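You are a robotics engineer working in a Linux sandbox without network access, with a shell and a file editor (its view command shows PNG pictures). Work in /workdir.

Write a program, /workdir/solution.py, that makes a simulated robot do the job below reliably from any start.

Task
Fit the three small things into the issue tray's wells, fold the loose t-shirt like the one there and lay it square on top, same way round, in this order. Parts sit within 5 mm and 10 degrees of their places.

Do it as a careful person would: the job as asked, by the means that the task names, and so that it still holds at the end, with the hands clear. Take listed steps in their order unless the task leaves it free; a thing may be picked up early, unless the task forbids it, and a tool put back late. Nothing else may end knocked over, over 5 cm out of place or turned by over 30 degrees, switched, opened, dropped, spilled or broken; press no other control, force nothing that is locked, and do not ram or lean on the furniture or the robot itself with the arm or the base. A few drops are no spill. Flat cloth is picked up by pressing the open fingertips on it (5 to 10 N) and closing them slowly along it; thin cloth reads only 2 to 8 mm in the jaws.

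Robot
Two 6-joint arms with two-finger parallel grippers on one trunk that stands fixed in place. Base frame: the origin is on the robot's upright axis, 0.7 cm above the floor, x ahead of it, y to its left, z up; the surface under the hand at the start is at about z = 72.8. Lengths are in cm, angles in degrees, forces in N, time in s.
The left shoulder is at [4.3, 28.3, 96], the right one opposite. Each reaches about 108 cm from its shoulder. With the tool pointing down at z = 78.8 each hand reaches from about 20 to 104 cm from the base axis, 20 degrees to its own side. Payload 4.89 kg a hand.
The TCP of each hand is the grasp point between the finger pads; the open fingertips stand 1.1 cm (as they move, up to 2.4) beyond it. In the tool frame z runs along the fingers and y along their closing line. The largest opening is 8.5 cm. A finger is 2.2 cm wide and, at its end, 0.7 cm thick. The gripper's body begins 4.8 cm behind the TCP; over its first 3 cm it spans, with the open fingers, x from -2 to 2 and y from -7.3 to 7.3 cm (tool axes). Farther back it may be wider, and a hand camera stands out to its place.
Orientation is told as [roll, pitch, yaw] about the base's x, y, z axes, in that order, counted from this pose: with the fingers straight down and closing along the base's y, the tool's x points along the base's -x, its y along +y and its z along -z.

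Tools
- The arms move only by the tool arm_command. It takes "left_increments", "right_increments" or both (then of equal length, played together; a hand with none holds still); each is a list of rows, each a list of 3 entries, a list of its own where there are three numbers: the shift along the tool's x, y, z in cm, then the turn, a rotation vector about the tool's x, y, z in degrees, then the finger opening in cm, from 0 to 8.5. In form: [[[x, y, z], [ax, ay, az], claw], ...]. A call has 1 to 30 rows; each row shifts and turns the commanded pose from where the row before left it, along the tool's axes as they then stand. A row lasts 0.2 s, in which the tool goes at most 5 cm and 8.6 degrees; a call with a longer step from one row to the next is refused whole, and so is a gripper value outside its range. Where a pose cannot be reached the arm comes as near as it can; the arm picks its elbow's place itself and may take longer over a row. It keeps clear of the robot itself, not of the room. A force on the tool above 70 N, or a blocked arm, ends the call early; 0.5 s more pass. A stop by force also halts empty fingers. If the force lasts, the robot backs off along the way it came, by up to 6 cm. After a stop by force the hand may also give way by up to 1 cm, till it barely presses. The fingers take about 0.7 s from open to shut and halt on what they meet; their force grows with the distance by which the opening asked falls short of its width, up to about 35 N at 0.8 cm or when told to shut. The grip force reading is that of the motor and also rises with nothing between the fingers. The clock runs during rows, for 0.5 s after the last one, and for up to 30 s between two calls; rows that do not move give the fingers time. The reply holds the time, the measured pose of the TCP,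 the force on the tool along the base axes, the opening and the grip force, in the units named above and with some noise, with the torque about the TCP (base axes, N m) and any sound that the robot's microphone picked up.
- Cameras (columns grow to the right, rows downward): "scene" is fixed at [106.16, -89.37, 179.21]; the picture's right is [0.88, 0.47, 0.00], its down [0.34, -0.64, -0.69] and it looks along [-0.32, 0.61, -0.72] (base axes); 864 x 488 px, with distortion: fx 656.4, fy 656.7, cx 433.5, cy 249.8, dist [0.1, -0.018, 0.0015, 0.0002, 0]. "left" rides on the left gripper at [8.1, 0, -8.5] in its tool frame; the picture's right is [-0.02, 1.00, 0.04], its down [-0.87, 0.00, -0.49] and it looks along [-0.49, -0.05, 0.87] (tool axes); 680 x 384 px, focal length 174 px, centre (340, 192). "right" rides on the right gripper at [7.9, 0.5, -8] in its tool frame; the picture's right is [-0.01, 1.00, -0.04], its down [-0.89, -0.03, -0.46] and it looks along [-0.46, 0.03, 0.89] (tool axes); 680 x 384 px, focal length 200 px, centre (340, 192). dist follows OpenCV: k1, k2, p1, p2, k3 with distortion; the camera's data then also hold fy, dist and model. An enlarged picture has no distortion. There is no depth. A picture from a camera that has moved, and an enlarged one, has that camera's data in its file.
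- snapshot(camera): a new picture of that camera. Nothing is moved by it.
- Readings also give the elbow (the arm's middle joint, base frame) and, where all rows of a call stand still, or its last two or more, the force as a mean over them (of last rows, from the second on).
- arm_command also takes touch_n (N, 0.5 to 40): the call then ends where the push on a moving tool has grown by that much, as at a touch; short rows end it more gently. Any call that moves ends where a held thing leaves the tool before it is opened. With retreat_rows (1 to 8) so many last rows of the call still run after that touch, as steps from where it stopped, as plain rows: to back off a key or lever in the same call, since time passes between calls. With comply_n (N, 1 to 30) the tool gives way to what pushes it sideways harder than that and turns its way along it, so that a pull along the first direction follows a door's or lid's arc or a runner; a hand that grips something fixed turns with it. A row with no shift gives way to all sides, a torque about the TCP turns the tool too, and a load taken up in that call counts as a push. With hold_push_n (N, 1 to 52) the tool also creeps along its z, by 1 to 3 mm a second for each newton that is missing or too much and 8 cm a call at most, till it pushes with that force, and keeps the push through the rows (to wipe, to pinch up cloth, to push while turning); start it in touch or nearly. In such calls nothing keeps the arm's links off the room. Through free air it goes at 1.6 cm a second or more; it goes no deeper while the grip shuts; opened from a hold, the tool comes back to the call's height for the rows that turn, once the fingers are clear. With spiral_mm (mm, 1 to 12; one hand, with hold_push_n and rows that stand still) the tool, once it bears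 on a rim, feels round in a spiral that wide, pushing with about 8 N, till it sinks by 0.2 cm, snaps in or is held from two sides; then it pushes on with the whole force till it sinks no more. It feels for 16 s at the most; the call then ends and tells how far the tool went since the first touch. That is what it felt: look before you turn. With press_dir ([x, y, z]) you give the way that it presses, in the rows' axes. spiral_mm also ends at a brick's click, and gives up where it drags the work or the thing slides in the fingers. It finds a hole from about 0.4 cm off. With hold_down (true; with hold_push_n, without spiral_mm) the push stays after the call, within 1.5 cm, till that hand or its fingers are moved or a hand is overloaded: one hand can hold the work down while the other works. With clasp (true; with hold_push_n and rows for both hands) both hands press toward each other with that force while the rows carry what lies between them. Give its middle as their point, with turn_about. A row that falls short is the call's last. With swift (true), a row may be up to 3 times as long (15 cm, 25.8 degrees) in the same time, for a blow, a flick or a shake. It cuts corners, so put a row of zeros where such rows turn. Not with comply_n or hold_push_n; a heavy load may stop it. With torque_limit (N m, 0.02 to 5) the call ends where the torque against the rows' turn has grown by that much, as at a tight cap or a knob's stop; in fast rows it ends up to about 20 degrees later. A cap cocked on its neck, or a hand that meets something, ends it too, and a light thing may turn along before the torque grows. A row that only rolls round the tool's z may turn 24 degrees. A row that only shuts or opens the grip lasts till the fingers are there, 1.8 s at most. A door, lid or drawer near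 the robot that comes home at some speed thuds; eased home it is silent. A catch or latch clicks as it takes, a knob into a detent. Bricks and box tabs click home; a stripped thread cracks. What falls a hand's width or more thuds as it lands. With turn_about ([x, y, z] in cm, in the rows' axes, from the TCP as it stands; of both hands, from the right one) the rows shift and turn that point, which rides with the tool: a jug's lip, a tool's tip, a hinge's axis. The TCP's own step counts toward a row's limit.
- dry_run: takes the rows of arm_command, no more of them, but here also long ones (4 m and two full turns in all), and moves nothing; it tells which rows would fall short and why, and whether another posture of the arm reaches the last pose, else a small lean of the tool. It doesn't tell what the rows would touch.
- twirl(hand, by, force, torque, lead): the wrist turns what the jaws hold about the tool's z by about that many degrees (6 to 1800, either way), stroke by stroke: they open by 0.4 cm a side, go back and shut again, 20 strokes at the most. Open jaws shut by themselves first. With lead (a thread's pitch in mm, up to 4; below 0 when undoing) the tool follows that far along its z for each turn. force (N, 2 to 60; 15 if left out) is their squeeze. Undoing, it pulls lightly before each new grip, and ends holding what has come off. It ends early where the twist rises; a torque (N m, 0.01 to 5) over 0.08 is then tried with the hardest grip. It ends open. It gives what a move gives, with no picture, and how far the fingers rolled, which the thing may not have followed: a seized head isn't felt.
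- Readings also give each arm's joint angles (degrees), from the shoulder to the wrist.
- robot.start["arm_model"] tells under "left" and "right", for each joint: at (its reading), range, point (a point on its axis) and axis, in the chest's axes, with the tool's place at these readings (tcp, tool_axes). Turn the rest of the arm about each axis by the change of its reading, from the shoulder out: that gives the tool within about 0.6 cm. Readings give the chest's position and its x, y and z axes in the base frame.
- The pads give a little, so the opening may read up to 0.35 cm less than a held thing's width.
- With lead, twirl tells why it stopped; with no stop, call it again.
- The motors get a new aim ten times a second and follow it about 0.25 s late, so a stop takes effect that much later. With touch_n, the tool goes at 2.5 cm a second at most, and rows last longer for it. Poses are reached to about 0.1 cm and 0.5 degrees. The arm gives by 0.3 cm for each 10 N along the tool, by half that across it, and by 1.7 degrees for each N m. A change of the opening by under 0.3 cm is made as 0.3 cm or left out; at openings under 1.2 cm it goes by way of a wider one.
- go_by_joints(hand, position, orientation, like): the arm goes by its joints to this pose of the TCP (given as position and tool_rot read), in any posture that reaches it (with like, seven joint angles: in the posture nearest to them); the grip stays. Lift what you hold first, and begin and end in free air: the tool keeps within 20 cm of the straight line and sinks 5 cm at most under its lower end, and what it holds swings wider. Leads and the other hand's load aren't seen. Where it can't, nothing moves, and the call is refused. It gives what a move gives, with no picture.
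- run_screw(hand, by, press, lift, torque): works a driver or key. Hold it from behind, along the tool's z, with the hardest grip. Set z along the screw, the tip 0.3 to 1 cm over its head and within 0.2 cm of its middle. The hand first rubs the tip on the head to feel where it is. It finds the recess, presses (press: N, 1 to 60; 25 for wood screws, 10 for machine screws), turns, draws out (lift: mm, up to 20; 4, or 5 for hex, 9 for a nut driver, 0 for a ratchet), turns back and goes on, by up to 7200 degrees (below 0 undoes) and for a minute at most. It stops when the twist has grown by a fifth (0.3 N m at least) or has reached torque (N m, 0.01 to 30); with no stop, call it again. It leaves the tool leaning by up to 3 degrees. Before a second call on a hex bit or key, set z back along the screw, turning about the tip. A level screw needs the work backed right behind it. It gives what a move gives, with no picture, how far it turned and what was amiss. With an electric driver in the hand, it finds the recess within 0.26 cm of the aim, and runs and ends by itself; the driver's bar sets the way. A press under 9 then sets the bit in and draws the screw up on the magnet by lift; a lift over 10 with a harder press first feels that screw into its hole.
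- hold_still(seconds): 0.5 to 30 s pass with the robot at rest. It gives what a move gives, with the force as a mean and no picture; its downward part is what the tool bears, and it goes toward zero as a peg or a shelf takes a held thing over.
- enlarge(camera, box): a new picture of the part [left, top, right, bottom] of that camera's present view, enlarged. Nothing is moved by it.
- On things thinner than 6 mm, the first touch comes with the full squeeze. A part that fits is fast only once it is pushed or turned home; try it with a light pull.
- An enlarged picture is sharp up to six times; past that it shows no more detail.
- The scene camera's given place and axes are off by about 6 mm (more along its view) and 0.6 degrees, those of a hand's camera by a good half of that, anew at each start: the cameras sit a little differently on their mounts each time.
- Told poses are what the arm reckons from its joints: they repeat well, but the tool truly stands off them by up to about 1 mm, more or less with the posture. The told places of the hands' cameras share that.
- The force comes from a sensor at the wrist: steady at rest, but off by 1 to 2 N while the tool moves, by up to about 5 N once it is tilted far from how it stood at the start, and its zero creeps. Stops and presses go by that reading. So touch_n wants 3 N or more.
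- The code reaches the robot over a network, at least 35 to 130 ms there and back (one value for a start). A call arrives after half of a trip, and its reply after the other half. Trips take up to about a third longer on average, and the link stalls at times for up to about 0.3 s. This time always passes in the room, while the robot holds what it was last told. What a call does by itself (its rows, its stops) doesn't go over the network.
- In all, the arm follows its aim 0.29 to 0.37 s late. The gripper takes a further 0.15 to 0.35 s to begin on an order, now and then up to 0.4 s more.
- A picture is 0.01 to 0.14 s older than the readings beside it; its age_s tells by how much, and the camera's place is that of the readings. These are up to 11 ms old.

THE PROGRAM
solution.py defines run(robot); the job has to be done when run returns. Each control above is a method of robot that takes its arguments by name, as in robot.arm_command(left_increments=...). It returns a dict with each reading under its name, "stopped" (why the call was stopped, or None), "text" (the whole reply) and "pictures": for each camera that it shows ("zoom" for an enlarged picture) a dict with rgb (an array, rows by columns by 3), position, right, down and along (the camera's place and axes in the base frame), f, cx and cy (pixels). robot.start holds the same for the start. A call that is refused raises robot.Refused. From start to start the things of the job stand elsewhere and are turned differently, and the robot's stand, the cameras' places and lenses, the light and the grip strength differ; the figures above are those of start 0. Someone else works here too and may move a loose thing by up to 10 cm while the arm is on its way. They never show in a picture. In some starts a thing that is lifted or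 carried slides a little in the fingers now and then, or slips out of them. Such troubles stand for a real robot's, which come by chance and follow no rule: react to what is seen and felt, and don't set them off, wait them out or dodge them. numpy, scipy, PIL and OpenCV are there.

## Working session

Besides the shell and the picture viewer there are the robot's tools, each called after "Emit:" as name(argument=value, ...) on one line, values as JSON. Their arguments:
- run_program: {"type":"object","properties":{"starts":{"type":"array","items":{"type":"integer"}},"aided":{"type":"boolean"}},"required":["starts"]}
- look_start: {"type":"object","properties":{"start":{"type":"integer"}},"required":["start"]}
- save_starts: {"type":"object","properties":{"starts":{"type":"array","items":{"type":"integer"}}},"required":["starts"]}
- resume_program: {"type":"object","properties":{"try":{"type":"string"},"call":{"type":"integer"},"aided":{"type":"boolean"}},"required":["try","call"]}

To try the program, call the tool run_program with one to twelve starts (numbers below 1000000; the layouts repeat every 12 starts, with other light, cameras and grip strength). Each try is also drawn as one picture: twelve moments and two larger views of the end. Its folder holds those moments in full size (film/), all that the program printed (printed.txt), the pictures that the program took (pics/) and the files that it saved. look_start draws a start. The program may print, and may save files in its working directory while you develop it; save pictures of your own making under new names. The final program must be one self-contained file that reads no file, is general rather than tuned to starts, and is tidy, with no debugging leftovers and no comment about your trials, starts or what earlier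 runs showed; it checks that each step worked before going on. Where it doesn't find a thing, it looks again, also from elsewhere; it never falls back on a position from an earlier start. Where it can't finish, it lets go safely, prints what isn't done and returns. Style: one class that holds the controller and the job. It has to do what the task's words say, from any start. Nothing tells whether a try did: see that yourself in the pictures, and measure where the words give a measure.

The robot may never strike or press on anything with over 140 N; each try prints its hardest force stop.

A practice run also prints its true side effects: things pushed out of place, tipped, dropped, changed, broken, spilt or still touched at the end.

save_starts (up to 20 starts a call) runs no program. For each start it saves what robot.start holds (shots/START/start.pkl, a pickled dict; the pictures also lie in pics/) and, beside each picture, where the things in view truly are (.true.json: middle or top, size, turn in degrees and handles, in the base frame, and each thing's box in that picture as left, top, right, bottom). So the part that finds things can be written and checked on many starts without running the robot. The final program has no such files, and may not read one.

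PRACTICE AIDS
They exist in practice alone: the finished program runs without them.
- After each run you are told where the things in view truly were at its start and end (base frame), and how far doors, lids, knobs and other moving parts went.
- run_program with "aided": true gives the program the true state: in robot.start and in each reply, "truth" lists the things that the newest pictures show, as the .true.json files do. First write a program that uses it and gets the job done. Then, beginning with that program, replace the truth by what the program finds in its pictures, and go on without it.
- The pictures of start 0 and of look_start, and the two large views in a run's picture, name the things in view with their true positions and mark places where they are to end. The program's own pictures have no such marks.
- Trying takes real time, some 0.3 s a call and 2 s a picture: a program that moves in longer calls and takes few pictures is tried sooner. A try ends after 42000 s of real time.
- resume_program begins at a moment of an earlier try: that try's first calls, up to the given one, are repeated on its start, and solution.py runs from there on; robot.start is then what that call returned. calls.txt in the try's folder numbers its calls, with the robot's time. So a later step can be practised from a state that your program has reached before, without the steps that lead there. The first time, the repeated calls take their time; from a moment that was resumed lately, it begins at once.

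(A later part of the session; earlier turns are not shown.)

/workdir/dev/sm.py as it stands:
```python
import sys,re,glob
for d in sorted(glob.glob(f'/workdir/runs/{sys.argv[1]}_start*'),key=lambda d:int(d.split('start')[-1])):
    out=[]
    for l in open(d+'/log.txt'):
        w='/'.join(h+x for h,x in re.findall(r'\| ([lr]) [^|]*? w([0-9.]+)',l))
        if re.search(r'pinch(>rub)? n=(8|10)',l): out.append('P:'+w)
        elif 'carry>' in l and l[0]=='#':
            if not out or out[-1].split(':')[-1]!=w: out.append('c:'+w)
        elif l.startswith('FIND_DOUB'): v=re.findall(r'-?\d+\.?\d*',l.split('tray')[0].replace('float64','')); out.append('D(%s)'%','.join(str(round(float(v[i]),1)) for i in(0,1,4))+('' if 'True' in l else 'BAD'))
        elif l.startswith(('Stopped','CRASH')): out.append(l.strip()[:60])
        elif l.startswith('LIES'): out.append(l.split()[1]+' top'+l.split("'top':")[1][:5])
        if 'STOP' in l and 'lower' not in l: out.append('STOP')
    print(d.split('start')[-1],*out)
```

Emit:
run_program(starts=[108,109,110,111,112,113,114,115,116,117,118,119], aided=true)

```text
start 108: the program ran to its end; ended at 296 s after 183 calls; force stops 0; side effects: none; picture: runs/019_start108/film.png
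truly, at the start (base frame, cm): log book middle [69.2, 30.0, 73.7], turned -82.0 degrees; earpiece case middle [94.9, -23.9, 74.0], turned -130.0 degrees; torch middle [85.1, -25.2, 77.5], turned -109.0 degrees; yellow t-shirt middle [86.3, 11.0, 73.3], its own corners (two of the hem, then the upper outer ends) [[110.0, 36.6, 73.0], [105.1, -12.9, 73.0], [70.3, -24.4, 73.1], [103.9, 39.1, 73.1]], the middle of its top edge [98.7, 1.0, 73.4], 61% lying open; issue tray middle [85.1, -47.3, 73.9], turned -96.0 degrees; folded yellow t-shirt middle [89.7, -47.7, 74.2]
truly, at the end (base frame, cm): log book middle [64.4, -35.0, 74.3], turned -95.0 degrees; earpiece case middle [63.4, -46.1, 74.6], turned -94.0 degrees; torch middle [62.5, -56.0, 78.1], turned -111.0 degrees; yellow t-shirt middle [86.6, -48.0, 76.7], its own corners (two of the hem, then the upper outer ends) [[100.8, -52.6, 75.3], [99.7, -60.0, 75.8], [81.4, -54.4, 75.3], [89.8, -50.0, 75.3]], the middle of its top edge [103.2, -48.4, 77.0], 28% lying open; issue tray middle [84.9, -47.2, 73.9], turned -96.0 degrees; folded yellow t-shirt middle [89.5, -47.6, 74.1]

start 109: the program ran to its end; ended at 240 s after 136 calls; force stops 0; side effects: none; picture: runs/019_start109/film.png
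truly, at the start (base frame, cm): log book middle [65.4, 26.2, 75.1], turned -97.0 degrees; earpiece case middle [93.4, -15.5, 75.4], turned -85.0 degrees; torch middle [80.3, -20.1, 78.8], turned -106.0 degrees; yellow t-shirt middle [84.3, 16.3, 74.7], its own corners (two of the hem, then the upper outer ends) [[106.5, 43.3, 74.4], [104.5, -6.4, 74.4], [70.4, -19.9, 74.5], [100.2, 45.5, 74.5]], the middle of its top edge [97.3, 7.1, 74.8], 61% lying open; issue tray middle [86.6, -41.9, 75.3], turned -92.0 degrees; folded yellow t-shirt middle [91.2, -42.1, 75.5]
truly, at the end (base frame, cm): log book middle [65.5, -31.0, 75.7], turned -92.0 degrees; earpiece case middle [64.9, -42.0, 76.0], turned -95.0 degrees; torch middle [64.5, -52.0, 79.4], turned -107.0 degrees; yellow t-shirt middle [89.5, -41.8, 77.7], its own corners (two of the hem, then the upper outer ends) [[104.1, -43.2, 76.7], [105.8, -49.2, 76.7], [92.7, -35.9, 78.8], [93.6, -46.6, 76.6]], the middle of its top edge [106.4, -43.4, 77.2], 27% lying open; issue tray middle [86.5, -42.0, 75.3], turned -93.0 degrees; folded yellow t-shirt middle [91.1, -42.2, 75.5]

start 110: the program ran to its end; ended at 237 s after 136 calls; force stops 0; side effects: none; picture: runs/019_start110/film.png
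truly, at the start (base frame, cm): log book middle [66.8, 20.0, 74.4], turned -89.0 degrees; earpiece case middle [89.8, -24.7, 74.7], turned -105.0 degrees; torch middle [82.9, -30.4, 78.1], turned -94.0 degrees; yellow t-shirt middle [85.5, 6.4, 73.9], its own corners (two of the hem, then the upper outer ends) [[110.6, 30.7, 73.7], [103.0, -18.4, 73.7], [67.6, -28.0, 73.8], [104.7, 33.6, 73.8]], the middle of its top edge [97.4, -4.3, 74.1], 61% lying open
truly, at the end (base frame, cm): log book middle [61.3, -38.3, 75.0], turned -99.0 degrees; earpiece case middle [59.6, -49.3, 75.3], turned -99.0 degrees; torch middle [58.2, -59.1, 78.7], turned -95.0 degrees; yellow t-shirt middle [83.9, -51.4, 76.9], its own corners (two of the hem, then the upper outer ends) [[98.0, -54.9, 76.0], [99.3, -59.0, 76.0], [86.8, -45.4, 77.2], [90.0, -57.3, 75.9]], the middle of its top edge [100.4, -55.0, 76.4], 27% lying open; issue tray middle [81.1, -51.5, 74.6], turned -99.0 degrees; folded yellow t-shirt middle [85.7, -52.2, 74.8]

start 111: the program ran to its end; ended at 270 s after 145 calls; force stops 0; side effects: none; picture: runs/019_start111/film.png
truly, at the start (base frame, cm): log book middle [70.0, 30.8, 74.4], turned -92.0 degrees; earpiece case middle [93.0, -20.7, 74.7], turned -58.0 degrees; torch middle [85.4, -22.4, 78.1], turned -106.0 degrees; yellow t-shirt middle [86.6, 10.9, 73.9], its own corners (two of the hem, then the upper outer ends) [[109.6, 37.2, 73.7], [106.1, -12.4, 73.7], [71.6, -24.8, 73.8], [103.4, 39.5, 73.8]], the middle of its top edge [99.3, 1.2, 74.1], 61% lying open; issue tray middle [87.0, -47.4, 74.6], turned -94.0 degrees
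truly, at the end (base frame, cm): log book middle [66.3, -35.8, 75.0], turned -94.0 degrees; earpiece case middle [65.5, -46.7, 75.3], turned -95.0 degrees; torch middle [64.9, -56.7, 78.7], turned -106.0 degrees; yellow t-shirt middle [90.4, -47.5, 77.2], its own corners (two of the hem, then the upper outer ends) [[106.6, -48.3, 76.0], [106.4, -52.9, 76.0], [89.2, -58.2, 76.8], [94.3, -51.3, 75.9]], the middle of its top edge [107.0, -47.9, 76.9], 28% lying open; issue tray middle [87.1, -47.1, 74.6], turned -94.0 degrees; folded yellow t-shirt middle [91.8, -47.4, 74.8]; new speaker middle [80.2, 53.2, 74.1], turned -141.0 degrees

start 112: the program ran to its end; ended at 258 s after 145 calls; force stops 0; side effects: none; picture: runs/019_start112/film.png
truly, at the start (base frame, cm): log book middle [65.4, 29.3, 73.5], turned -78.0 degrees; earpiece case middle [95.2, -19.6, 73.8], turned -79.0 degrees; torch middle [86.1, -20.9, 77.3], turned -125.0 degrees; yellow t-shirt middle [85.5, 14.5, 73.1], its own corners (two of the hem, then the upper outer ends) [[107.2, 41.9, 72.8], [106.1, -7.8, 72.8], [72.2, -21.9, 72.9], [100.9, 43.9, 72.9]], the middle of its top edge [98.6, 5.5, 73.2], 61% lying open
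truly, at the end (base frame, cm): log book middle [67.4, -33.3, 74.1], turned -92.0 degrees; earpiece case middle [67.0, -44.3, 74.4], turned -92.0 degrees; torch middle [66.7, -54.2, 77.9], turned -123.0 degrees; yellow t-shirt middle [91.7, -43.6, 76.3], its own corners (two of the hem, then the upper outer ends) [[106.9, -43.7, 75.1], [106.4, -47.4, 75.1], [95.5, -36.8, 77.1], [95.8, -48.7, 75.1]], the middle of its top edge [107.9, -44.6, 76.1], 25% lying open; issue tray middle [88.6, -43.9, 73.7], turned -91.0 degrees; folded yellow t-shirt middle [93.3, -44.0, 74.0]

start 113: the program ran to its end; ended at 235 s after 136 calls; force stops 0; side effects: none; picture: runs/019_start113/film.png
truly, at the start (base frame, cm): log book middle [65.9, 7.2, 74.6], turned -101.0 degrees; earpiece case middle [82.2, -30.7, 74.9], turned -97.0 degrees; torch middle [89.7, -25.3, 78.3], turned -100.0 degrees; yellow t-shirt middle [85.1, 3.6, 74.2], its own corners (two of the hem, then the upper outer ends) [[110.1, 28.0, 73.9], [102.6, -21.2, 73.9], [67.2, -30.8, 74.0], [104.1, 30.8, 74.0]], the middle of its top edge [97.0, -7.1, 74.3], 61% lying open; issue tray middle [80.8, -54.5, 74.8], turned -99.0 degrees; folded yellow t-shirt middle [85.4, -55.2, 75.0]
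truly, at the end (base frame, cm): log book middle [61.1, -41.3, 75.2], turned -99.0 degrees; earpiece case middle [59.3, -52.3, 75.5], turned -99.0 degrees; torch middle [57.8, -62.2, 78.9], turned -100.0 degrees; yellow t-shirt middle [83.5, -55.4, 77.3], its own corners (two of the hem, then the upper outer ends) [[97.2, -59.7, 76.2], [99.0, -61.6, 76.5], [88.1, -49.6, 77.7], [89.5, -60.6, 76.1]], the middle of its top edge [100.6, -57.4, 76.6], 27% lying open; issue tray middle [80.7, -54.6, 74.8], turned -99.0 degrees; folded yellow t-shirt middle [85.3, -55.3, 75.0]

start 114: the program ran to its end; ended at 264 s after 151 calls; force stops 0; side effects: none; picture: runs/019_start114/film.png
truly, at the start (base frame, cm): log book middle [66.4, 18.5, 73.7], turned -77.0 degrees; earpiece case middle [87.8, -23.5, 74.0], turned -66.0 degrees; torch middle [93.2, -14.6, 77.4], turned -78.0 degrees; yellow t-shirt middle [85.9, 11.2, 73.2], its own corners (two of the hem, then the upper outer ends) [[108.6, 37.7, 72.9], [105.7, -11.9, 72.9], [71.3, -24.8, 73.0], [102.4, 40.0, 73.0]], the middle of its top edge [98.7, 1.6, 73.4], 61% lying open; issue tray middle [87.0, -47.1, 73.9], turned -93.0 degrees; new speaker middle [88.4, 56.6, 73.4], turned -77.0 degrees
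truly, at the end (base frame, cm): log book middle [66.2, -35.8, 74.3], turned -93.0 degrees; earpiece case middle [65.5, -47.0, 74.6], turned -87.0 degrees; torch middle [65.0, -56.7, 78.0], turned -82.0 degrees; yellow t-shirt middle [79.3, 16.3, 74.0], its own corners (two of the hem, then the upper outer ends) [[97.0, 34.0, 72.9], [93.9, -3.3, 72.9], [71.8, -6.2, 72.9], [73.6, 31.5, 74.6]], the middle of its top edge [92.6, 14.7, 73.4], 39% lying open; issue tray middle [87.0, -47.1, 73.9], turned -93.0 degrees; folded yellow t-shirt middle [91.6, -47.4, 74.1]

start 115: the program ran to its end; ended at 236 s after 137 calls; force stops 0; side effects: none; picture: runs/019_start115/film.png
truly, at the start (base frame, cm): log book middle [69.7, 28.1, 75.2], turned -89.0 degrees; earpiece case middle [92.0, -15.0, 75.5], turned -90.0 degrees; torch middle [85.8, -22.8, 79.0], turned -71.0 degrees; yellow t-shirt middle [85.8, 12.8, 74.8], its own corners (two of the hem, then the upper outer ends) [[108.4, 39.4, 74.5], [105.6, -10.3, 74.5], [71.3, -23.2, 74.6], [102.2, 41.6, 74.6]], the middle of its top edge [98.6, 3.3, 74.9], 61% lying open; issue tray middle [87.0, -45.5, 75.4], turned -93.0 degrees; folded yellow t-shirt middle [91.6, -45.7, 75.7]
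truly, at the end (base frame, cm): log book middle [66.0, -34.2, 75.8], turned -92.0 degrees; earpiece case middle [65.6, -45.2, 76.1], turned -91.0 degrees; torch middle [65.0, -55.3, 79.6], turned -66.0 degrees; yellow t-shirt middle [89.8, -45.5, 77.9], its own corners (two of the hem, then the upper outer ends) [[105.2, -46.1, 76.8], [105.4, -50.5, 76.8], [92.9, -40.0, 78.5], [92.9, -49.4, 76.8]], the middle of its top edge [105.5, -46.9, 77.8], 26% lying open; issue tray middle [87.0, -45.5, 75.4], turned -93.0 degrees; folded yellow t-shirt middle [91.6, -45.8, 75.6]

start 116: the program ran to its end; ended at 248 s after 146 calls; force stops 0; side effects: none; picture: runs/019_start116/film.png
truly, at the start (base frame, cm): log book middle [66.2, 16.4, 74.5], turned -117.0 degrees; earpiece case middle [83.2, -26.8, 74.8], turned -80.0 degrees; torch middle [91.2, -20.8, 78.2], turned -84.0 degrees; yellow t-shirt middle [84.6, 6.1, 74.0], its own corners (two of the hem, then the upper outer ends) [[108.9, 31.3, 73.7], [102.9, -18.1, 73.7], [67.9, -28.9, 73.9], [102.8, 33.9, 73.9]], the middle of its top edge [96.8, -4.2, 74.2], 61% lying open; issue tray middle [82.2, -52.1, 74.7], turned -97.0 degrees
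truly, at the end (base frame, cm): log book middle [61.9, -39.7, 75.1], turned -97.0 degrees; earpiece case middle [60.4, -50.6, 75.4], turned -96.0 degrees; torch middle [59.2, -60.5, 78.8], turned -84.0 degrees; yellow t-shirt middle [85.6, -52.5, 77.0], its own corners (two of the hem, then the upper outer ends) [[102.1, -54.0, 76.1], [101.0, -58.7, 76.0], [87.5, -45.6, 76.8], [92.3, -57.0, 76.0]], the middle of its top edge [102.1, -56.4, 77.9], 27% lying open; issue tray middle [82.1, -52.1, 74.7], turned -97.0 degrees; folded yellow t-shirt middle [86.6, -52.7, 74.9]

start 117: the program ran to its end; ended at 261 s after 156 calls; force stops 0; side effects: none; picture: runs/019_start117/film.png
truly, at the start (base frame, cm): log book middle [69.5, 24.8, 74.1], turned -126.0 degrees; earpiece case middle [94.9, -26.3, 74.4], turned -85.0 degrees; torch middle [85.6, -25.4, 77.8], turned -62.0 degrees; yellow t-shirt middle [87.0, 9.9, 73.6], its own corners (two of the hem, then the upper outer ends) [[111.1, 35.2, 73.3], [105.4, -14.3, 73.3], [70.4, -25.2, 73.4], [105.0, 37.7, 73.4]], the middle of its top edge [99.2, -0.3, 73.8], 61% lying open; issue tray middle [84.8, -48.4, 74.3], turned -97.0 degrees
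truly, at the end (base frame, cm): log book middle [64.6, -36.0, 74.7], turned -96.0 degrees; earpiece case middle [63.4, -47.0, 75.0], turned -100.0 degrees; torch middle [62.3, -56.9, 78.4], turned -63.0 degrees; yellow t-shirt middle [88.0, -48.9, 76.7], its own corners (two of the hem, then the upper outer ends) [[102.7, -53.0, 75.6], [103.7, -54.7, 75.7], [91.2, -43.0, 76.9], [93.2, -55.5, 75.6]], the middle of its top edge [105.1, -52.0, 76.3], 27% lying open; issue tray middle [84.9, -48.3, 74.3], turned -97.0 degrees; folded yellow t-shirt middle [89.5, -48.9, 74.5]

start 118: the program ran to its end; ended at 257 s after 145 calls; force stops 0; side effects: none; picture: runs/019_start118/film.png
truly, at the start (base frame, cm): log book middle [67.1, 31.0, 73.8], turned -67.0 degrees; earpiece case middle [91.8, -23.4, 74.1], turned -97.0 degrees; torch middle [92.1, -15.6, 77.5], turned -111.0 degrees; yellow t-shirt middle [85.5, 12.1, 73.3], its own corners (two of the hem, then the upper outer ends) [[108.2, 38.7, 73.0], [105.2, -11.0, 73.0], [70.8, -23.7, 73.2], [102.0, 40.9, 73.2]], the middle of its top edge [98.3, 2.6, 73.5], 61% lying open; issue tray middle [86.4, -46.1, 74.0], turned -94.0 degrees; folded yellow t-shirt middle [91.0, -46.4, 74.2]
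truly, at the end (base frame, cm): log book middle [65.6, -35.1, 74.4], turned -94.0 degrees; earpiece case middle [64.9, -46.0, 74.7], turned -92.0 degrees; torch middle [64.3, -56.0, 78.1], turned -113.0 degrees; yellow t-shirt middle [89.2, -47.0, 76.7], its own corners (two of the hem, then the upper outer ends) [[105.7, -49.1, 75.4], [105.5, -51.0, 75.3], [89.9, -53.1, 76.5], [92.8, -49.5, 75.5]], the middle of its top edge [105.0, -47.2, 76.5], 26% lying open; issue tray middle [86.5, -46.2, 74.0], turned -94.0 degrees; folded yellow t-shirt middle [91.1, -46.5, 74.2]

start 119: the program ran to its end; ended at 233 s after 136 calls; force stops 0; side effects: none; picture: runs/019_start119/film.png
truly, at the start (base frame, cm): log book middle [63.8, 29.1, 74.6], turned -67.0 degrees; earpiece case middle [91.1, -9.7, 74.9], turned -97.0 degrees; torch middle [83.7, -13.4, 78.4], turned -67.0 degrees; yellow t-shirt middle [83.7, 21.4, 74.2], its own corners (two of the hem, then the upper outer ends) [[103.5, 50.1, 73.9], [105.7, 0.4, 73.9], [72.8, -15.9, 74.0], [97.1, 51.7, 74.0]], the middle of its top edge [97.4, 13.2, 74.3], 61% lying open
truly, at the end (base frame, cm): log book middle [68.6, -27.3, 75.2], turned -87.0 degrees; earpiece case middle [69.0, -38.2, 75.5], turned -87.0 degrees; torch middle [69.6, -48.2, 79.0], turned -67.0 degrees; yellow t-shirt middle [94.1, -35.8, 77.2], its own corners (two of the hem, then the upper outer ends) [[109.4, -36.9, 76.2], [110.2, -40.0, 76.2], [96.6, -29.3, 77.0], [99.8, -41.2, 76.1]], the middle of its top edge [111.3, -36.1, 77.3], 27% lying open; issue tray middle [90.5, -36.4, 74.8], turned -88.0 degrees; folded yellow t-shirt middle [95.2, -36.2, 75.0]
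```

```bash
cd /workdir; ls; ls src dev; wc -l src/*; python3 dev/sm.py 019 | cut -c1-260
```

```text
dev
pics
runs
shots
solution.py
src
start0
dev:
arms.py
base.py
c1.py
c2.py
c3.py
c4.py
c5.py
cl.py
cv.py
e1.py
e2.py
e3.py
e4.py
e5.py
e6.py
ed.py
fake.py
fake2.py
hm.py
k3.py
lab.py
lg.py
lg.sh
log.py
mk.sh
refit.py
sc.py
sheet.py
sm.py
util.py
z.py

src:
a_head.py
a_vision.py
a_world.py
b_ctrl.py
c_tray.py
d_small.py
e_shirt.py
f_run.py
   60 src/a_head.py
  113 src/a_vision.py
   52 src/a_world.py
  200 src/b_ctrl.py
   79 src/c_tray.py
  131 src/d_small.py
  191 src/e_shirt.py
   30 src/f_run.py
  856 total
108 STOP P:l0.32/r0.28 c:l0.28/r0.28 D(6.3,62.1,-28.8) P:l0.28/r0.21 D(8.6,61.5,-24.8) P:l0.63/r0.59 c:l0.56/r0.56 c:l0.53/r0.56 c:l0.49/r0.56 False top 7.5,
109 P:l0.35/r0.35 D(6.1,62.1,-28.2) P:l0.72/r0.77 c:l0.64/r0.67 True top 7.1,
110 P:l0.29/r0.45 c:l0.29/r0.4 D(5.8,62.5,-28.4) P:l0.64/r0.67 c:l0.64/r0.64 c:l0.61/r0.64 True top 5.8,
111 P:l0.2/r0.36 c:l0.2/r0.33 D(6.1,61.5,-27.8) P:l0.75/r0.64 c:l0.68/r0.6 True top 6.4,
112 P:l0.18/r0.37 D(6.4,62.1,-27.6) P:l0.7/r0.67 c:l0.63/r0.63 c:l0.59/r0.63 True top 6.2,
113 P:l0.29/r0.35 D(6.1,61.9,-29.0) P:l0.84/r0.73 c:l0.73/r0.68 c:l0.68/r0.68 c:l0.73/r0.68 True top 6.1,
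114 STOP STOP P:l0.35/r0.31 D(6.4,62.3,-28.0) P:l0.35/r0.23 c:l0.35/r0.2 D(7.4,61.7,-23.8)BAD P:l0.35/r0.27 D(6.0,62.1,-25.0)BAD Stopped: the t-shirt does not lie doubled straight
115 P:l0.32/r0.38 c:l0.28/r0.35 D(5.8,62.1,-26.8) P:l0.84/r0.77 c:l0.73/r0.73 c:l0.66/r0.73 c:l0.73/r0.73 True top 6.0,
116 P:l0.59/r0.44 P:l0.55 P:l0.48 c:l0.24/r0.4 D(6.7,62.4,-27.8) P:l0.79/r0.77 c:l0.73/r0.73 True top 6.3,
117 STOP P:l0.33/r0.4 c:l0.29/r0.35 D(6.2,61.7,-28.2) P:l0.77/r0.68 c:l0.73/r0.68 c:l0.68/r0.68 True top 5.8,
118 P:l0.17/r0.35 c:l0.17/r0.32 D(6.0,61.5,-28.0) P:l0.77/r0.73 c:l0.73/r0.66 c:l0.66/r0.66 True top 6.8,
119 P:l0.36/r0.32 D(6.3,61.7,-28.2) P:l0.79/r0.65 c:l0.68/r0.61 True top 6.1,
```

```bash
cd /workdir; cat src/a_head.py src/a_world.py src/e_shirt.py src/f_run.py
```

```text
"""Kit out the issue tray: seat three small things, then fold the t-shirt onto its pile.

Lengths are in cm and angles in degrees. Once the tray is found, everything is told in the
table frame: its origin is on the table under the tray's middle, x runs from the wells to
the collar of the folded shirt, y to the left and z up.

A hand's pose is the vector (x, y, z, yaw, lean towards x, lean towards y, opening).
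"""
import cv2
import numpy as np
from scipy import ndimage
from scipy.optimize import least_squares
from scipy.spatial.transform import Rotation

HANDS = ("left", "right")
SIDE = {"left": 1, "right": -1}
UP = np.array([0.0, 0.0, 1.0])
FINGERS_DOWN = np.diag([-1.0, 1.0, -1.0])
OPEN = 8.5
ROW_TIME, ROW_TURN, CALL_ROWS = 0.2, 7.7, 30
CLEAR_SIGHT = np.array([-0.19, 0.0, 0.98])  # middle of the view past the fingers, in tool axes


def turn(yaw):
    """Rotation about the vertical."""
    return Rotation.from_euler("z", yaw, degrees=True).as_matrix()


def heading(vector):
    return np.degrees(np.arctan2(vector[1], vector[0]))


def wrap(angle, period=360.0):
    return (angle + period / 2) % period - period / 2


def tool_axes(pose):
    lean = Rotation.from_rotvec([pose[5], -pose[4], 0], degrees=True).as_matrix()
    return lean @ turn(pose[3]) @ FINGERS_DOWN


def changed(pose, shift=(0, 0, 0), opening=None):
    """A copy of the pose, shifted and with another opening."""
    return np.r_[pose[:3] + shift, pose[3:6], pose[6] if opening is None else opening]


def tip_pose(tip, yaw, lean, opening):
    """The pose that has the lowest edge of the fingertips at `tip`."""
    pose = np.r_[tip, yaw, lean, opening].astype(float)
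    length = 2.4 - 5.7 * (0.9945 - np.sqrt(1 - ((opening / 2 - 0.6) / 5.7) ** 2))
    fingers = tool_axes(pose)[:, 2]
    return changed(pose, 1.1 * np.hypot(*fingers[:2]) * UP - length * fingers)


def project(picture, points):
    """Pixel (column, row) of points in a picture."""
    local = (np.asarray(points) - picture["place"]) @ picture["axes"]
    return picture["f"] * local[..., :2] / np.maximum(local[..., 2:], 1e-3) + picture["centre"]


# The tray, about its middle.
TRAY_HALF = np.array([26.5, 17.5])
DECK, WELL_FLOOR = 1.45, 0.6
RIM_HOLD = np.array([-13.0, 17.25, 0.9])
TRAY_DRAWN = np.array([-11.5, 13.5, 0.0, 0.0])
TRAY_LAG = np.array([0.43, 0.03, 0.0, 0.65])  # by how much it stays behind the hand on the way back
TRAY = np.vstack([edge([(-17, 17.5), (-26.5, 17.5), (-26.5, -17.5), (-17, -17.5)], DECK),
                  edge([(-16, -17.5), (8, -17.5)], 2.2, 1.0), edge([(8, 17.5), (-16, 17.5)], 2.2, 1.0)])
WELLS = np.vstack([edge(corners[::-1], DECK) for corners in
                   (circle(2.0, -21.5, -11), circle(2.95, -21.5, -1), rectangle(5.5, 8, -21.5, 10))])
PILE_NEAR, PILE_FAR, PILE_HALF = -13.1, 21.0, 13.5
PILE = edge([(PILE_NEAR, -PILE_HALF), (18.7, -PILE_HALF), (19.2, -9), (PILE_FAR, -7.2), (19.6, -3), (19.6, 3),
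             (PILE_FAR, 7.2), (19.2, 9), (18.7, PILE_HALF), (PILE_NEAR, PILE_HALF), (PILE_NEAR, -PILE_HALF)], 1.9)

# The small things: the place of the well, the width gripped, the fingertips' height over the
# foot, and what shows from above.
THINGS = {
    "torch": dict(
        well=(-21.5, -11), width=2.7, tips=5.0, round=True,
        shade=redness, yaws=[0.0], outline=edge(circle(0.67)[::-1], 9.1)),
    "log book": dict(
        well=(-21.5, 10), width=5.0, tips=0.65, round=False,
        shade=whiteness, yaws=np.arange(-180, 180, 5.0),
        outline=np.vstack([edge(rectangle(6.92, 5, 0.29), 1.8, 0.4), edge([(-1.78, 0.3), (-1.78, 1.2)], 1.8, 0.1),
                           edge([(2.48, 1.05), (2.48, 0.45)], 1.8, 0.1)])),
    "earpiece case": dict(
        well=(-21.5, -1), width=5.4, tips=0.8, round=True,
        shade=orangeness, yaws=np.arange(-180, 0, 3.0),
        outline=np.vstack([edge(circle(2.7), 2.1), edge(rectangle(3, 0.42)[::-1], 2.3, 0.35)])),
}
FALLEN_TORCH = dict(
    THINGS["torch"], tips=0.4, round=False, yaws=np.arange(-180, 180, 5.0),
    outline=edge([(-3.7, 1.3), (-3.7, -1.3), (2.1, -1.3), (3.3, -1.8), (5.3, -1.8), (5.3, 1.8), (3.3, 1.8),
                  (2.1, 1.3), (-3.7, 1.3)], 1.6))
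FALLEN_FOOT = np.array([5.3, 0.0, 1.85])
SEARCH_SPOTS = [(3, 26), (-18, 68), (-18, 36), (-14, 0), (10, 0), (5, 55), (-15, 88)]

# The loose shirt: its shoulders and sleeves about the point between the collar's tips, and
# its hem about the hem's middle.
SLEEVES = np.vstack([edge([(-30.9, -29.2), (-17.2, -37.7), (-5.9, -21.1), (-3.3, -15)], 0.4),
                     edge([(-11.5, 29.4), (-17.2, 37.7), (-30.9, 29.2)], 0.4)])
HEM = edge([(-5, -24.7), (0, -24.7), (0, 24.7), (-5, 24.7)], 0.3)
PRINT_TO_COLLAR = 24.2
SHOULDER_HOLDS = np.array([(-6.8, 19.0, 0.3), (-5.3, 15.0, 0.3)])
# The fingertips' (y, z) over the pile: bring the hanging shirt, lay its free side, lay the front over that.
LAYING = ([(10, 54.3), (-8.5, 53.3), (-8.5, 53.3), (-8.5, 53.3)], [(-2.4, 44.3), (14.7, 26.3)],
          [(2.7, 18.7), (-5.8, 10.7), (-10.1, 5.3)])
# For so many sheets: the push that gathers them, and the least and the most that the jaws read on them.
SHEETS = {2: (4.0, 0.14, 0.5), 4: (10.0, 0.56, 1.3)}
SHIRT_UNDONE = "the t-shirt is not folded neatly onto the pile"


    # ------------------------------------------------------------------ the t-shirt

    def rub(self, hands, openings, parts, push):
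        """Press the fingertips on the cloth and take them through these parts of their openings."""
        self.send(hands, [[changed(self.pose(hand), opening=openings[hand] * part) for hand in hands]
                          for part in parts], hold_push_n=push)

    def pinch(self, spots, yaw, leans, openings, sheets):
        """Pinch up so many sheets with each hand, at the first of its spots where that works.

        Leaves a hold (a pose told by the fingertips) for each hand in self.held and gives the openings used.
        """
        push, fewest, most = SHEETS[sheets]
        hands, holds, spoilt = HANDS, {}, dict.fromkeys(HANDS, 0)
        for _ in range(6):
            poses = {}
            for hand in hands:
                tip = spots[hand][spoilt[hand] % len(spots[hand])]
                poses[hand] = self.grasp_pose(hand, tip + 0.5 * UP, yaw, openings[hand], leans[hand])
                holds[hand] = np.r_[tip, poses[hand][3:6]]
            self.go({hand: self.within_reach(hand, changed(poses[hand], 6 * UP)) for hand in hands})
            self.go(poses)
            self.rub(hands, openings, np.r_[1, 1, 1, np.linspace(1, 0, sheets + 3)], push)
            hands = [hand for hand in hands if not fewest <= self.width(hand) <= most]
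            if not hands:
                self.held = np.array([holds[hand] for hand in HANDS])
                return openings
            too_many = [hand for hand in hands if self.width(hand) > most]
            self.rub(hands, openings, (0.25, 0.5, 0.75, 1), 4.0)  # spreads the ridge flat again
            self.rise(hands, 4)
            push += 0 if too_many else 0.5
            for hand in hands:
                spoilt[hand] += hand in too_many
                openings = {**openings, hand: openings[hand] + (-0.5 if hand in too_many else 0.3)}
        self.let_go(HANDS, 3.0)
        raise RuntimeError("the t-shirt could not be pinched up")

    def cloth_pose(self, hand, hold):
        """The pose for a hold, leaning further out if the arm's reach needs it."""
        wanted = hold[4:]
        utmost = self.outward(hand, hold)[:2] * np.interp(hold[2], (4, 16, 50), (50, 65, 80))
        return self.least_leaning(
            hand, lambda part: tip_pose(hold[:3], hold[3], wanted + (utmost - wanted) * part / 50, 0), 50)

    def carry(self, *route, speed):
        """Take the pinched cloth through pairs of holds, and see that both hands still have it."""
        goals = []
        for holds in route:
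            rows = np.ceil(np.linalg.norm((holds - self.held)[:, :3], axis=1).max() / (speed * ROW_TIME))
            for step in np.linspace(self.held, holds, max(1, int(rows)) + 1)[1:]:
                goals.append({hand: self.cloth_pose(hand, hold) for hand, hold in zip(HANDS, step)})
            self.held = holds
        self.go(*goals)
        if min(self.width(hand) for hand in HANDS) < 0.1:
            raise RuntimeError("the t-shirt slipped from the fingers")

    def shirt_picture(self, middle, attempt):
        return self.look(middle + (-3 * attempt, 0, 0), (24 + 4 * attempt, 40), 48 + 4 * attempt, 10 * attempt)

    def find_shirt(self):
        """The places of the loose shirt's collar and hem."""
        for attempt in range(3):
            picture = self.shirt_picture(np.array([-3.0, 56.0, 0.0]), attempt)
            image = yellowness(picture)
            middle = np.array([10.0, 56.0, 0.0])
            collar, score = match_outline(picture, image, SLEEVES, middle, (18, 22), np.arange(-45, 46), 0.3)
            hem, hem_score = match_outline(picture, image, HEM, middle, (18, 22), np.arange(-20, 21), 0.3)
            if score > 0.3 and hem_score > 0.4:
                return collar, hem
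        raise RuntimeError("the loose t-shirt was not found")

    @staticmethod
    def cloth_map(picture, middle, half_size):
        """Points of the largest piece of yellow cloth, and the middle of the print on it (or None)."""
        grid = level_grid(middle, half_size, 0.2)
        yellow = sample(picture, yellowness(picture), grid)
        light = sample(picture, sum(colours(picture)[:2]), grid)
        cloth = ndimage.binary_fill_holes(yellow > 0.6 * np.percentile(yellow, 85))
        pieces, _ = ndimage.label(ndimage.binary_opening(cloth, iterations=2))
        cloth = pieces == 1 + np.bincount(pieces.ravel(), minlength=2)[1:].argmax()
        ink = ndimage.binary_erosion(cloth, iterations=4) & (light < 0.6 * ndimage.grey_closing(light, 13))
        density = ndimage.uniform_filter(ink.astype(float), (56, 64))
        if density.max() < 0.2:
            return grid[cloth], None
        near = (abs(grid - grid[np.unravel_index(density.argmax(), density.shape)]) < (6.5, 7.5, 1)).all(2)
        return grid[cloth], np.percentile(grid[ink & near], (2, 98), axis=0).mean(0)

    def find_doubled_shirt(self):
        """The doubled shirt's collar, the x of its fold, and whether it lies straight and to the pile's length."""
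        middle = np.array([-13.0, 62.0, 0.7])
        for attempt in range(3):
            picture = self.shirt_picture(middle, attempt)
            cloth, logo = self.cloth_map(picture, middle, (26, 38))
            if logo is not None:
                collar = np.array([logo[0] + PRINT_TO_COLLAR, logo[1], 0, 0])
                fold = np.percentile(cloth[abs(cloth[:, 1] - logo[1] + PILE_HALF) < 3, 0], 0.3)
                hem, score = match_outline(picture, yellowness(picture), HEM, collar[:3] - (2, 0, 0), (6, 7),
                                           np.arange(-10, 10.1, 0.5), 0.3)
                too_long = collar[0] - fold - (PILE_FAR - PILE_NEAR)
                return collar, fold, score > 0.4 and hem[0] < collar[0] + 1.3 and abs(too_long) < 2.3
        raise RuntimeError("the t-shirt does not lie with its print up")

    def straighten(self, collar, middle, hang_out):
        """Lift the shirt by its shoulders, draw it out along y = middle and lay the upper half on the lower."""
        choice = SHOULDER_HOLDS[::-1] if hang_out else SHOULDER_HOLDS
        spots = {hand: placed(choice * (1, SIDE[hand], 1), collar) for hand in HANDS}
        openings = {hand: 3.1 if abs(spots[hand][0, 1] - middle) < 26 else 4.5 for hand in HANDS}
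        openings = self.pinch(spots, collar[3], dict.fromkeys(HANDS, 0.0), openings, 2)
        shoulders = (self.held[:, :3] - collar[:3]) @ turn(collar[3])
        shoulders[:, 1] -= [SIDE[hand] * (openings[hand] / 2 - 1) for hand in HANDS]
        leans = np.minimum(np.hypot(*self.held[:, 4:].T) + 12, 34)

        def holds(x, z, lean):
            return np.c_[shoulders * (1, 1, 0) + (x, middle, z), (0, 0), lean * np.ones(2), (0, 0)]

        self.carry(self.held * (1, 1, 1, 0.7, 1, 0.7) + (-9, (middle - collar[1]) / 3, 16, 0, 0, 0),
                   holds(-12.5, 26, 0), speed=20)
        if hang_out:
            self.carry(holds(-12, 50, 40), holds(-3, 68, 50), *[holds(11, 67, 70)] * 4, speed=20)
            self.carry(holds(13, 60, 70), holds(-21, 26, 20), speed=18)
        self.carry(holds(-33, 22, 0), speed=20)
        self.carry(holds(-17.5, 24, leans / 2), holds(-3, 14, leans), holds(7, 2, leans), speed=18)
        self.held = None
        self.let_go(HANDS, 3.5)

    def double_shirt(self):
        """Fold the shirt in half, shoulders on hem. Gives the collar's place and the fold's x."""
        collar, hem = self.find_shirt()
        for attempt in range(3):
            self.straighten(collar, hem[1] + 0.5, hang_out=attempt > 0)
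            self.park_left()
            collar, fold, straight = self.find_doubled_shirt()
            if straight:
                return collar, fold
        raise RuntimeError("the t-shirt does not lie doubled straight")

    def fold_onto_pile(self, collar, fold, pile):
        """Lift the doubled shirt along one side's crease and lay it on the pile in thirds, front up.

        The hands lean apart, which keeps the arms clear of each other.
        """
        crease = collar[1] - PILE_HALF + 0.2
        near, far = fold + 2.8, collar[0] - 5.6
        spots = {"left": np.array([(near, crease, 0.6)]), "right": np.array([(far, crease, 0.6)])}
        self.pinch(spots, 0, {"left": 24.0, "right": 0.0}, {"left": 6.0, "right": 6.6}, 4)
        span = far - near + 0.5
        target = (PILE_NEAR + PILE_FAR) / 2 + far - (fold + collar[0]) / 2 + 0.6

        def holds(x, y, z, place):
            return np.c_[placed([(x - span, y, z), (x, y, z)], place), [place[3]] * 2, [(16, -30), (0, 20)]]

        self.carry(holds(far, crease + 4, 25, np.zeros(4)), holds(far - 1, crease - 6, 52, np.zeros(4)), speed=21)
        for stroke in LAYING:
            self.carry(*(holds(target, y, z, pile) for y, z in stroke), speed=15)
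        self.held = None
        self.let_go(HANDS, 4, 9)

    def pat_corners(self, pile):
        """Press down the two corners where the cloth is folded twice."""
        for y in (-10.5, 10.5):
            pose = tip_pose(placed((PILE_NEAR + 3, y, 3.0), pile), pile[3], (0, 0), 1.5)
            self.go({"right": changed(pose, 9 * UP)}, {"right": changed(pose, 3 * UP)})
            self.move({"right": pose}, speed=2.5, touch_n=12.0)
            self.rise(["right"], 8)

    def lies_neatly(self, pile):
        """Whether the shirt's edges and print are where the pile's were."""
        middle = placed((4, 0, 4), pile)
        cloth, logo = self.cloth_map(self.look(middle, (24, 22), 44), middle, (26, 22))
        if logo is None:
            return False
        cloth, logo = ((points - pile[:3]) @ turn(pile[3]) for points in (cloth, logo))
        edges = np.percentile(cloth[:, :2], (0.1, 99.9), axis=0)
        misses = edges - [(PILE_NEAR, -PILE_HALF), (PILE_FAR, PILE_HALF)]
        return abs(misses).max() < 2.5 and abs(logo[:2] - (PILE_FAR - PRINT_TO_COLLAR, 0)).max() < 2.5

    def stack_shirt(self):
        collar, fold = self.double_shirt()
        self.draw_tray()
        for search in (4, 9):
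            pile = self.find_pile(self.tray[:3], (search, search), self.tray[3] + np.arange(-6, 6.1, 0.5))
            if pile is not None:
                break
        else:
            raise RuntimeError("the pile was not found")
        self.fold_onto_pile(collar, fold, pile)
        self.park_left()
        self.pat_corners(pile)
        if self.lies_neatly(pile):
            self.undone.remove(SHIRT_UNDONE)

    # ------------------------------------------------------------------ the job

    def tidy_up(self):
        """Put down whatever is still held, slide the tray back and take the hands clear."""
        if self.held is not None:
            self.held = None
            self.move({hand: self.cloth_pose(hand, np.r_[self.pose(hand)[:2], 8, 0, 0]) for hand in HANDS}, speed=12.0)
            self.let_go(HANDS, 4)
        self.park_left()
        if self.tray_home is not None:
            self.return_tray()
        self.go({"right": self.viewpoint(np.array([-8.0, 0.0, 0.0]), 45)})

    def work(self):
        self.survey()
        for name in THINGS:
            self.seat(name)
        self.stack_shirt()

    def run(self):
        for part in (self.work, self.tidy_up):
            try:
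                part()
            except (RuntimeError, self.robot.Refused) as trouble:
                print("Stopped:", trouble)
        print("Not done: " + "; ".join(self.undone) if self.undone else "The job is done.")


def run(robot):
    IssueTrayJob(robot).run()
```

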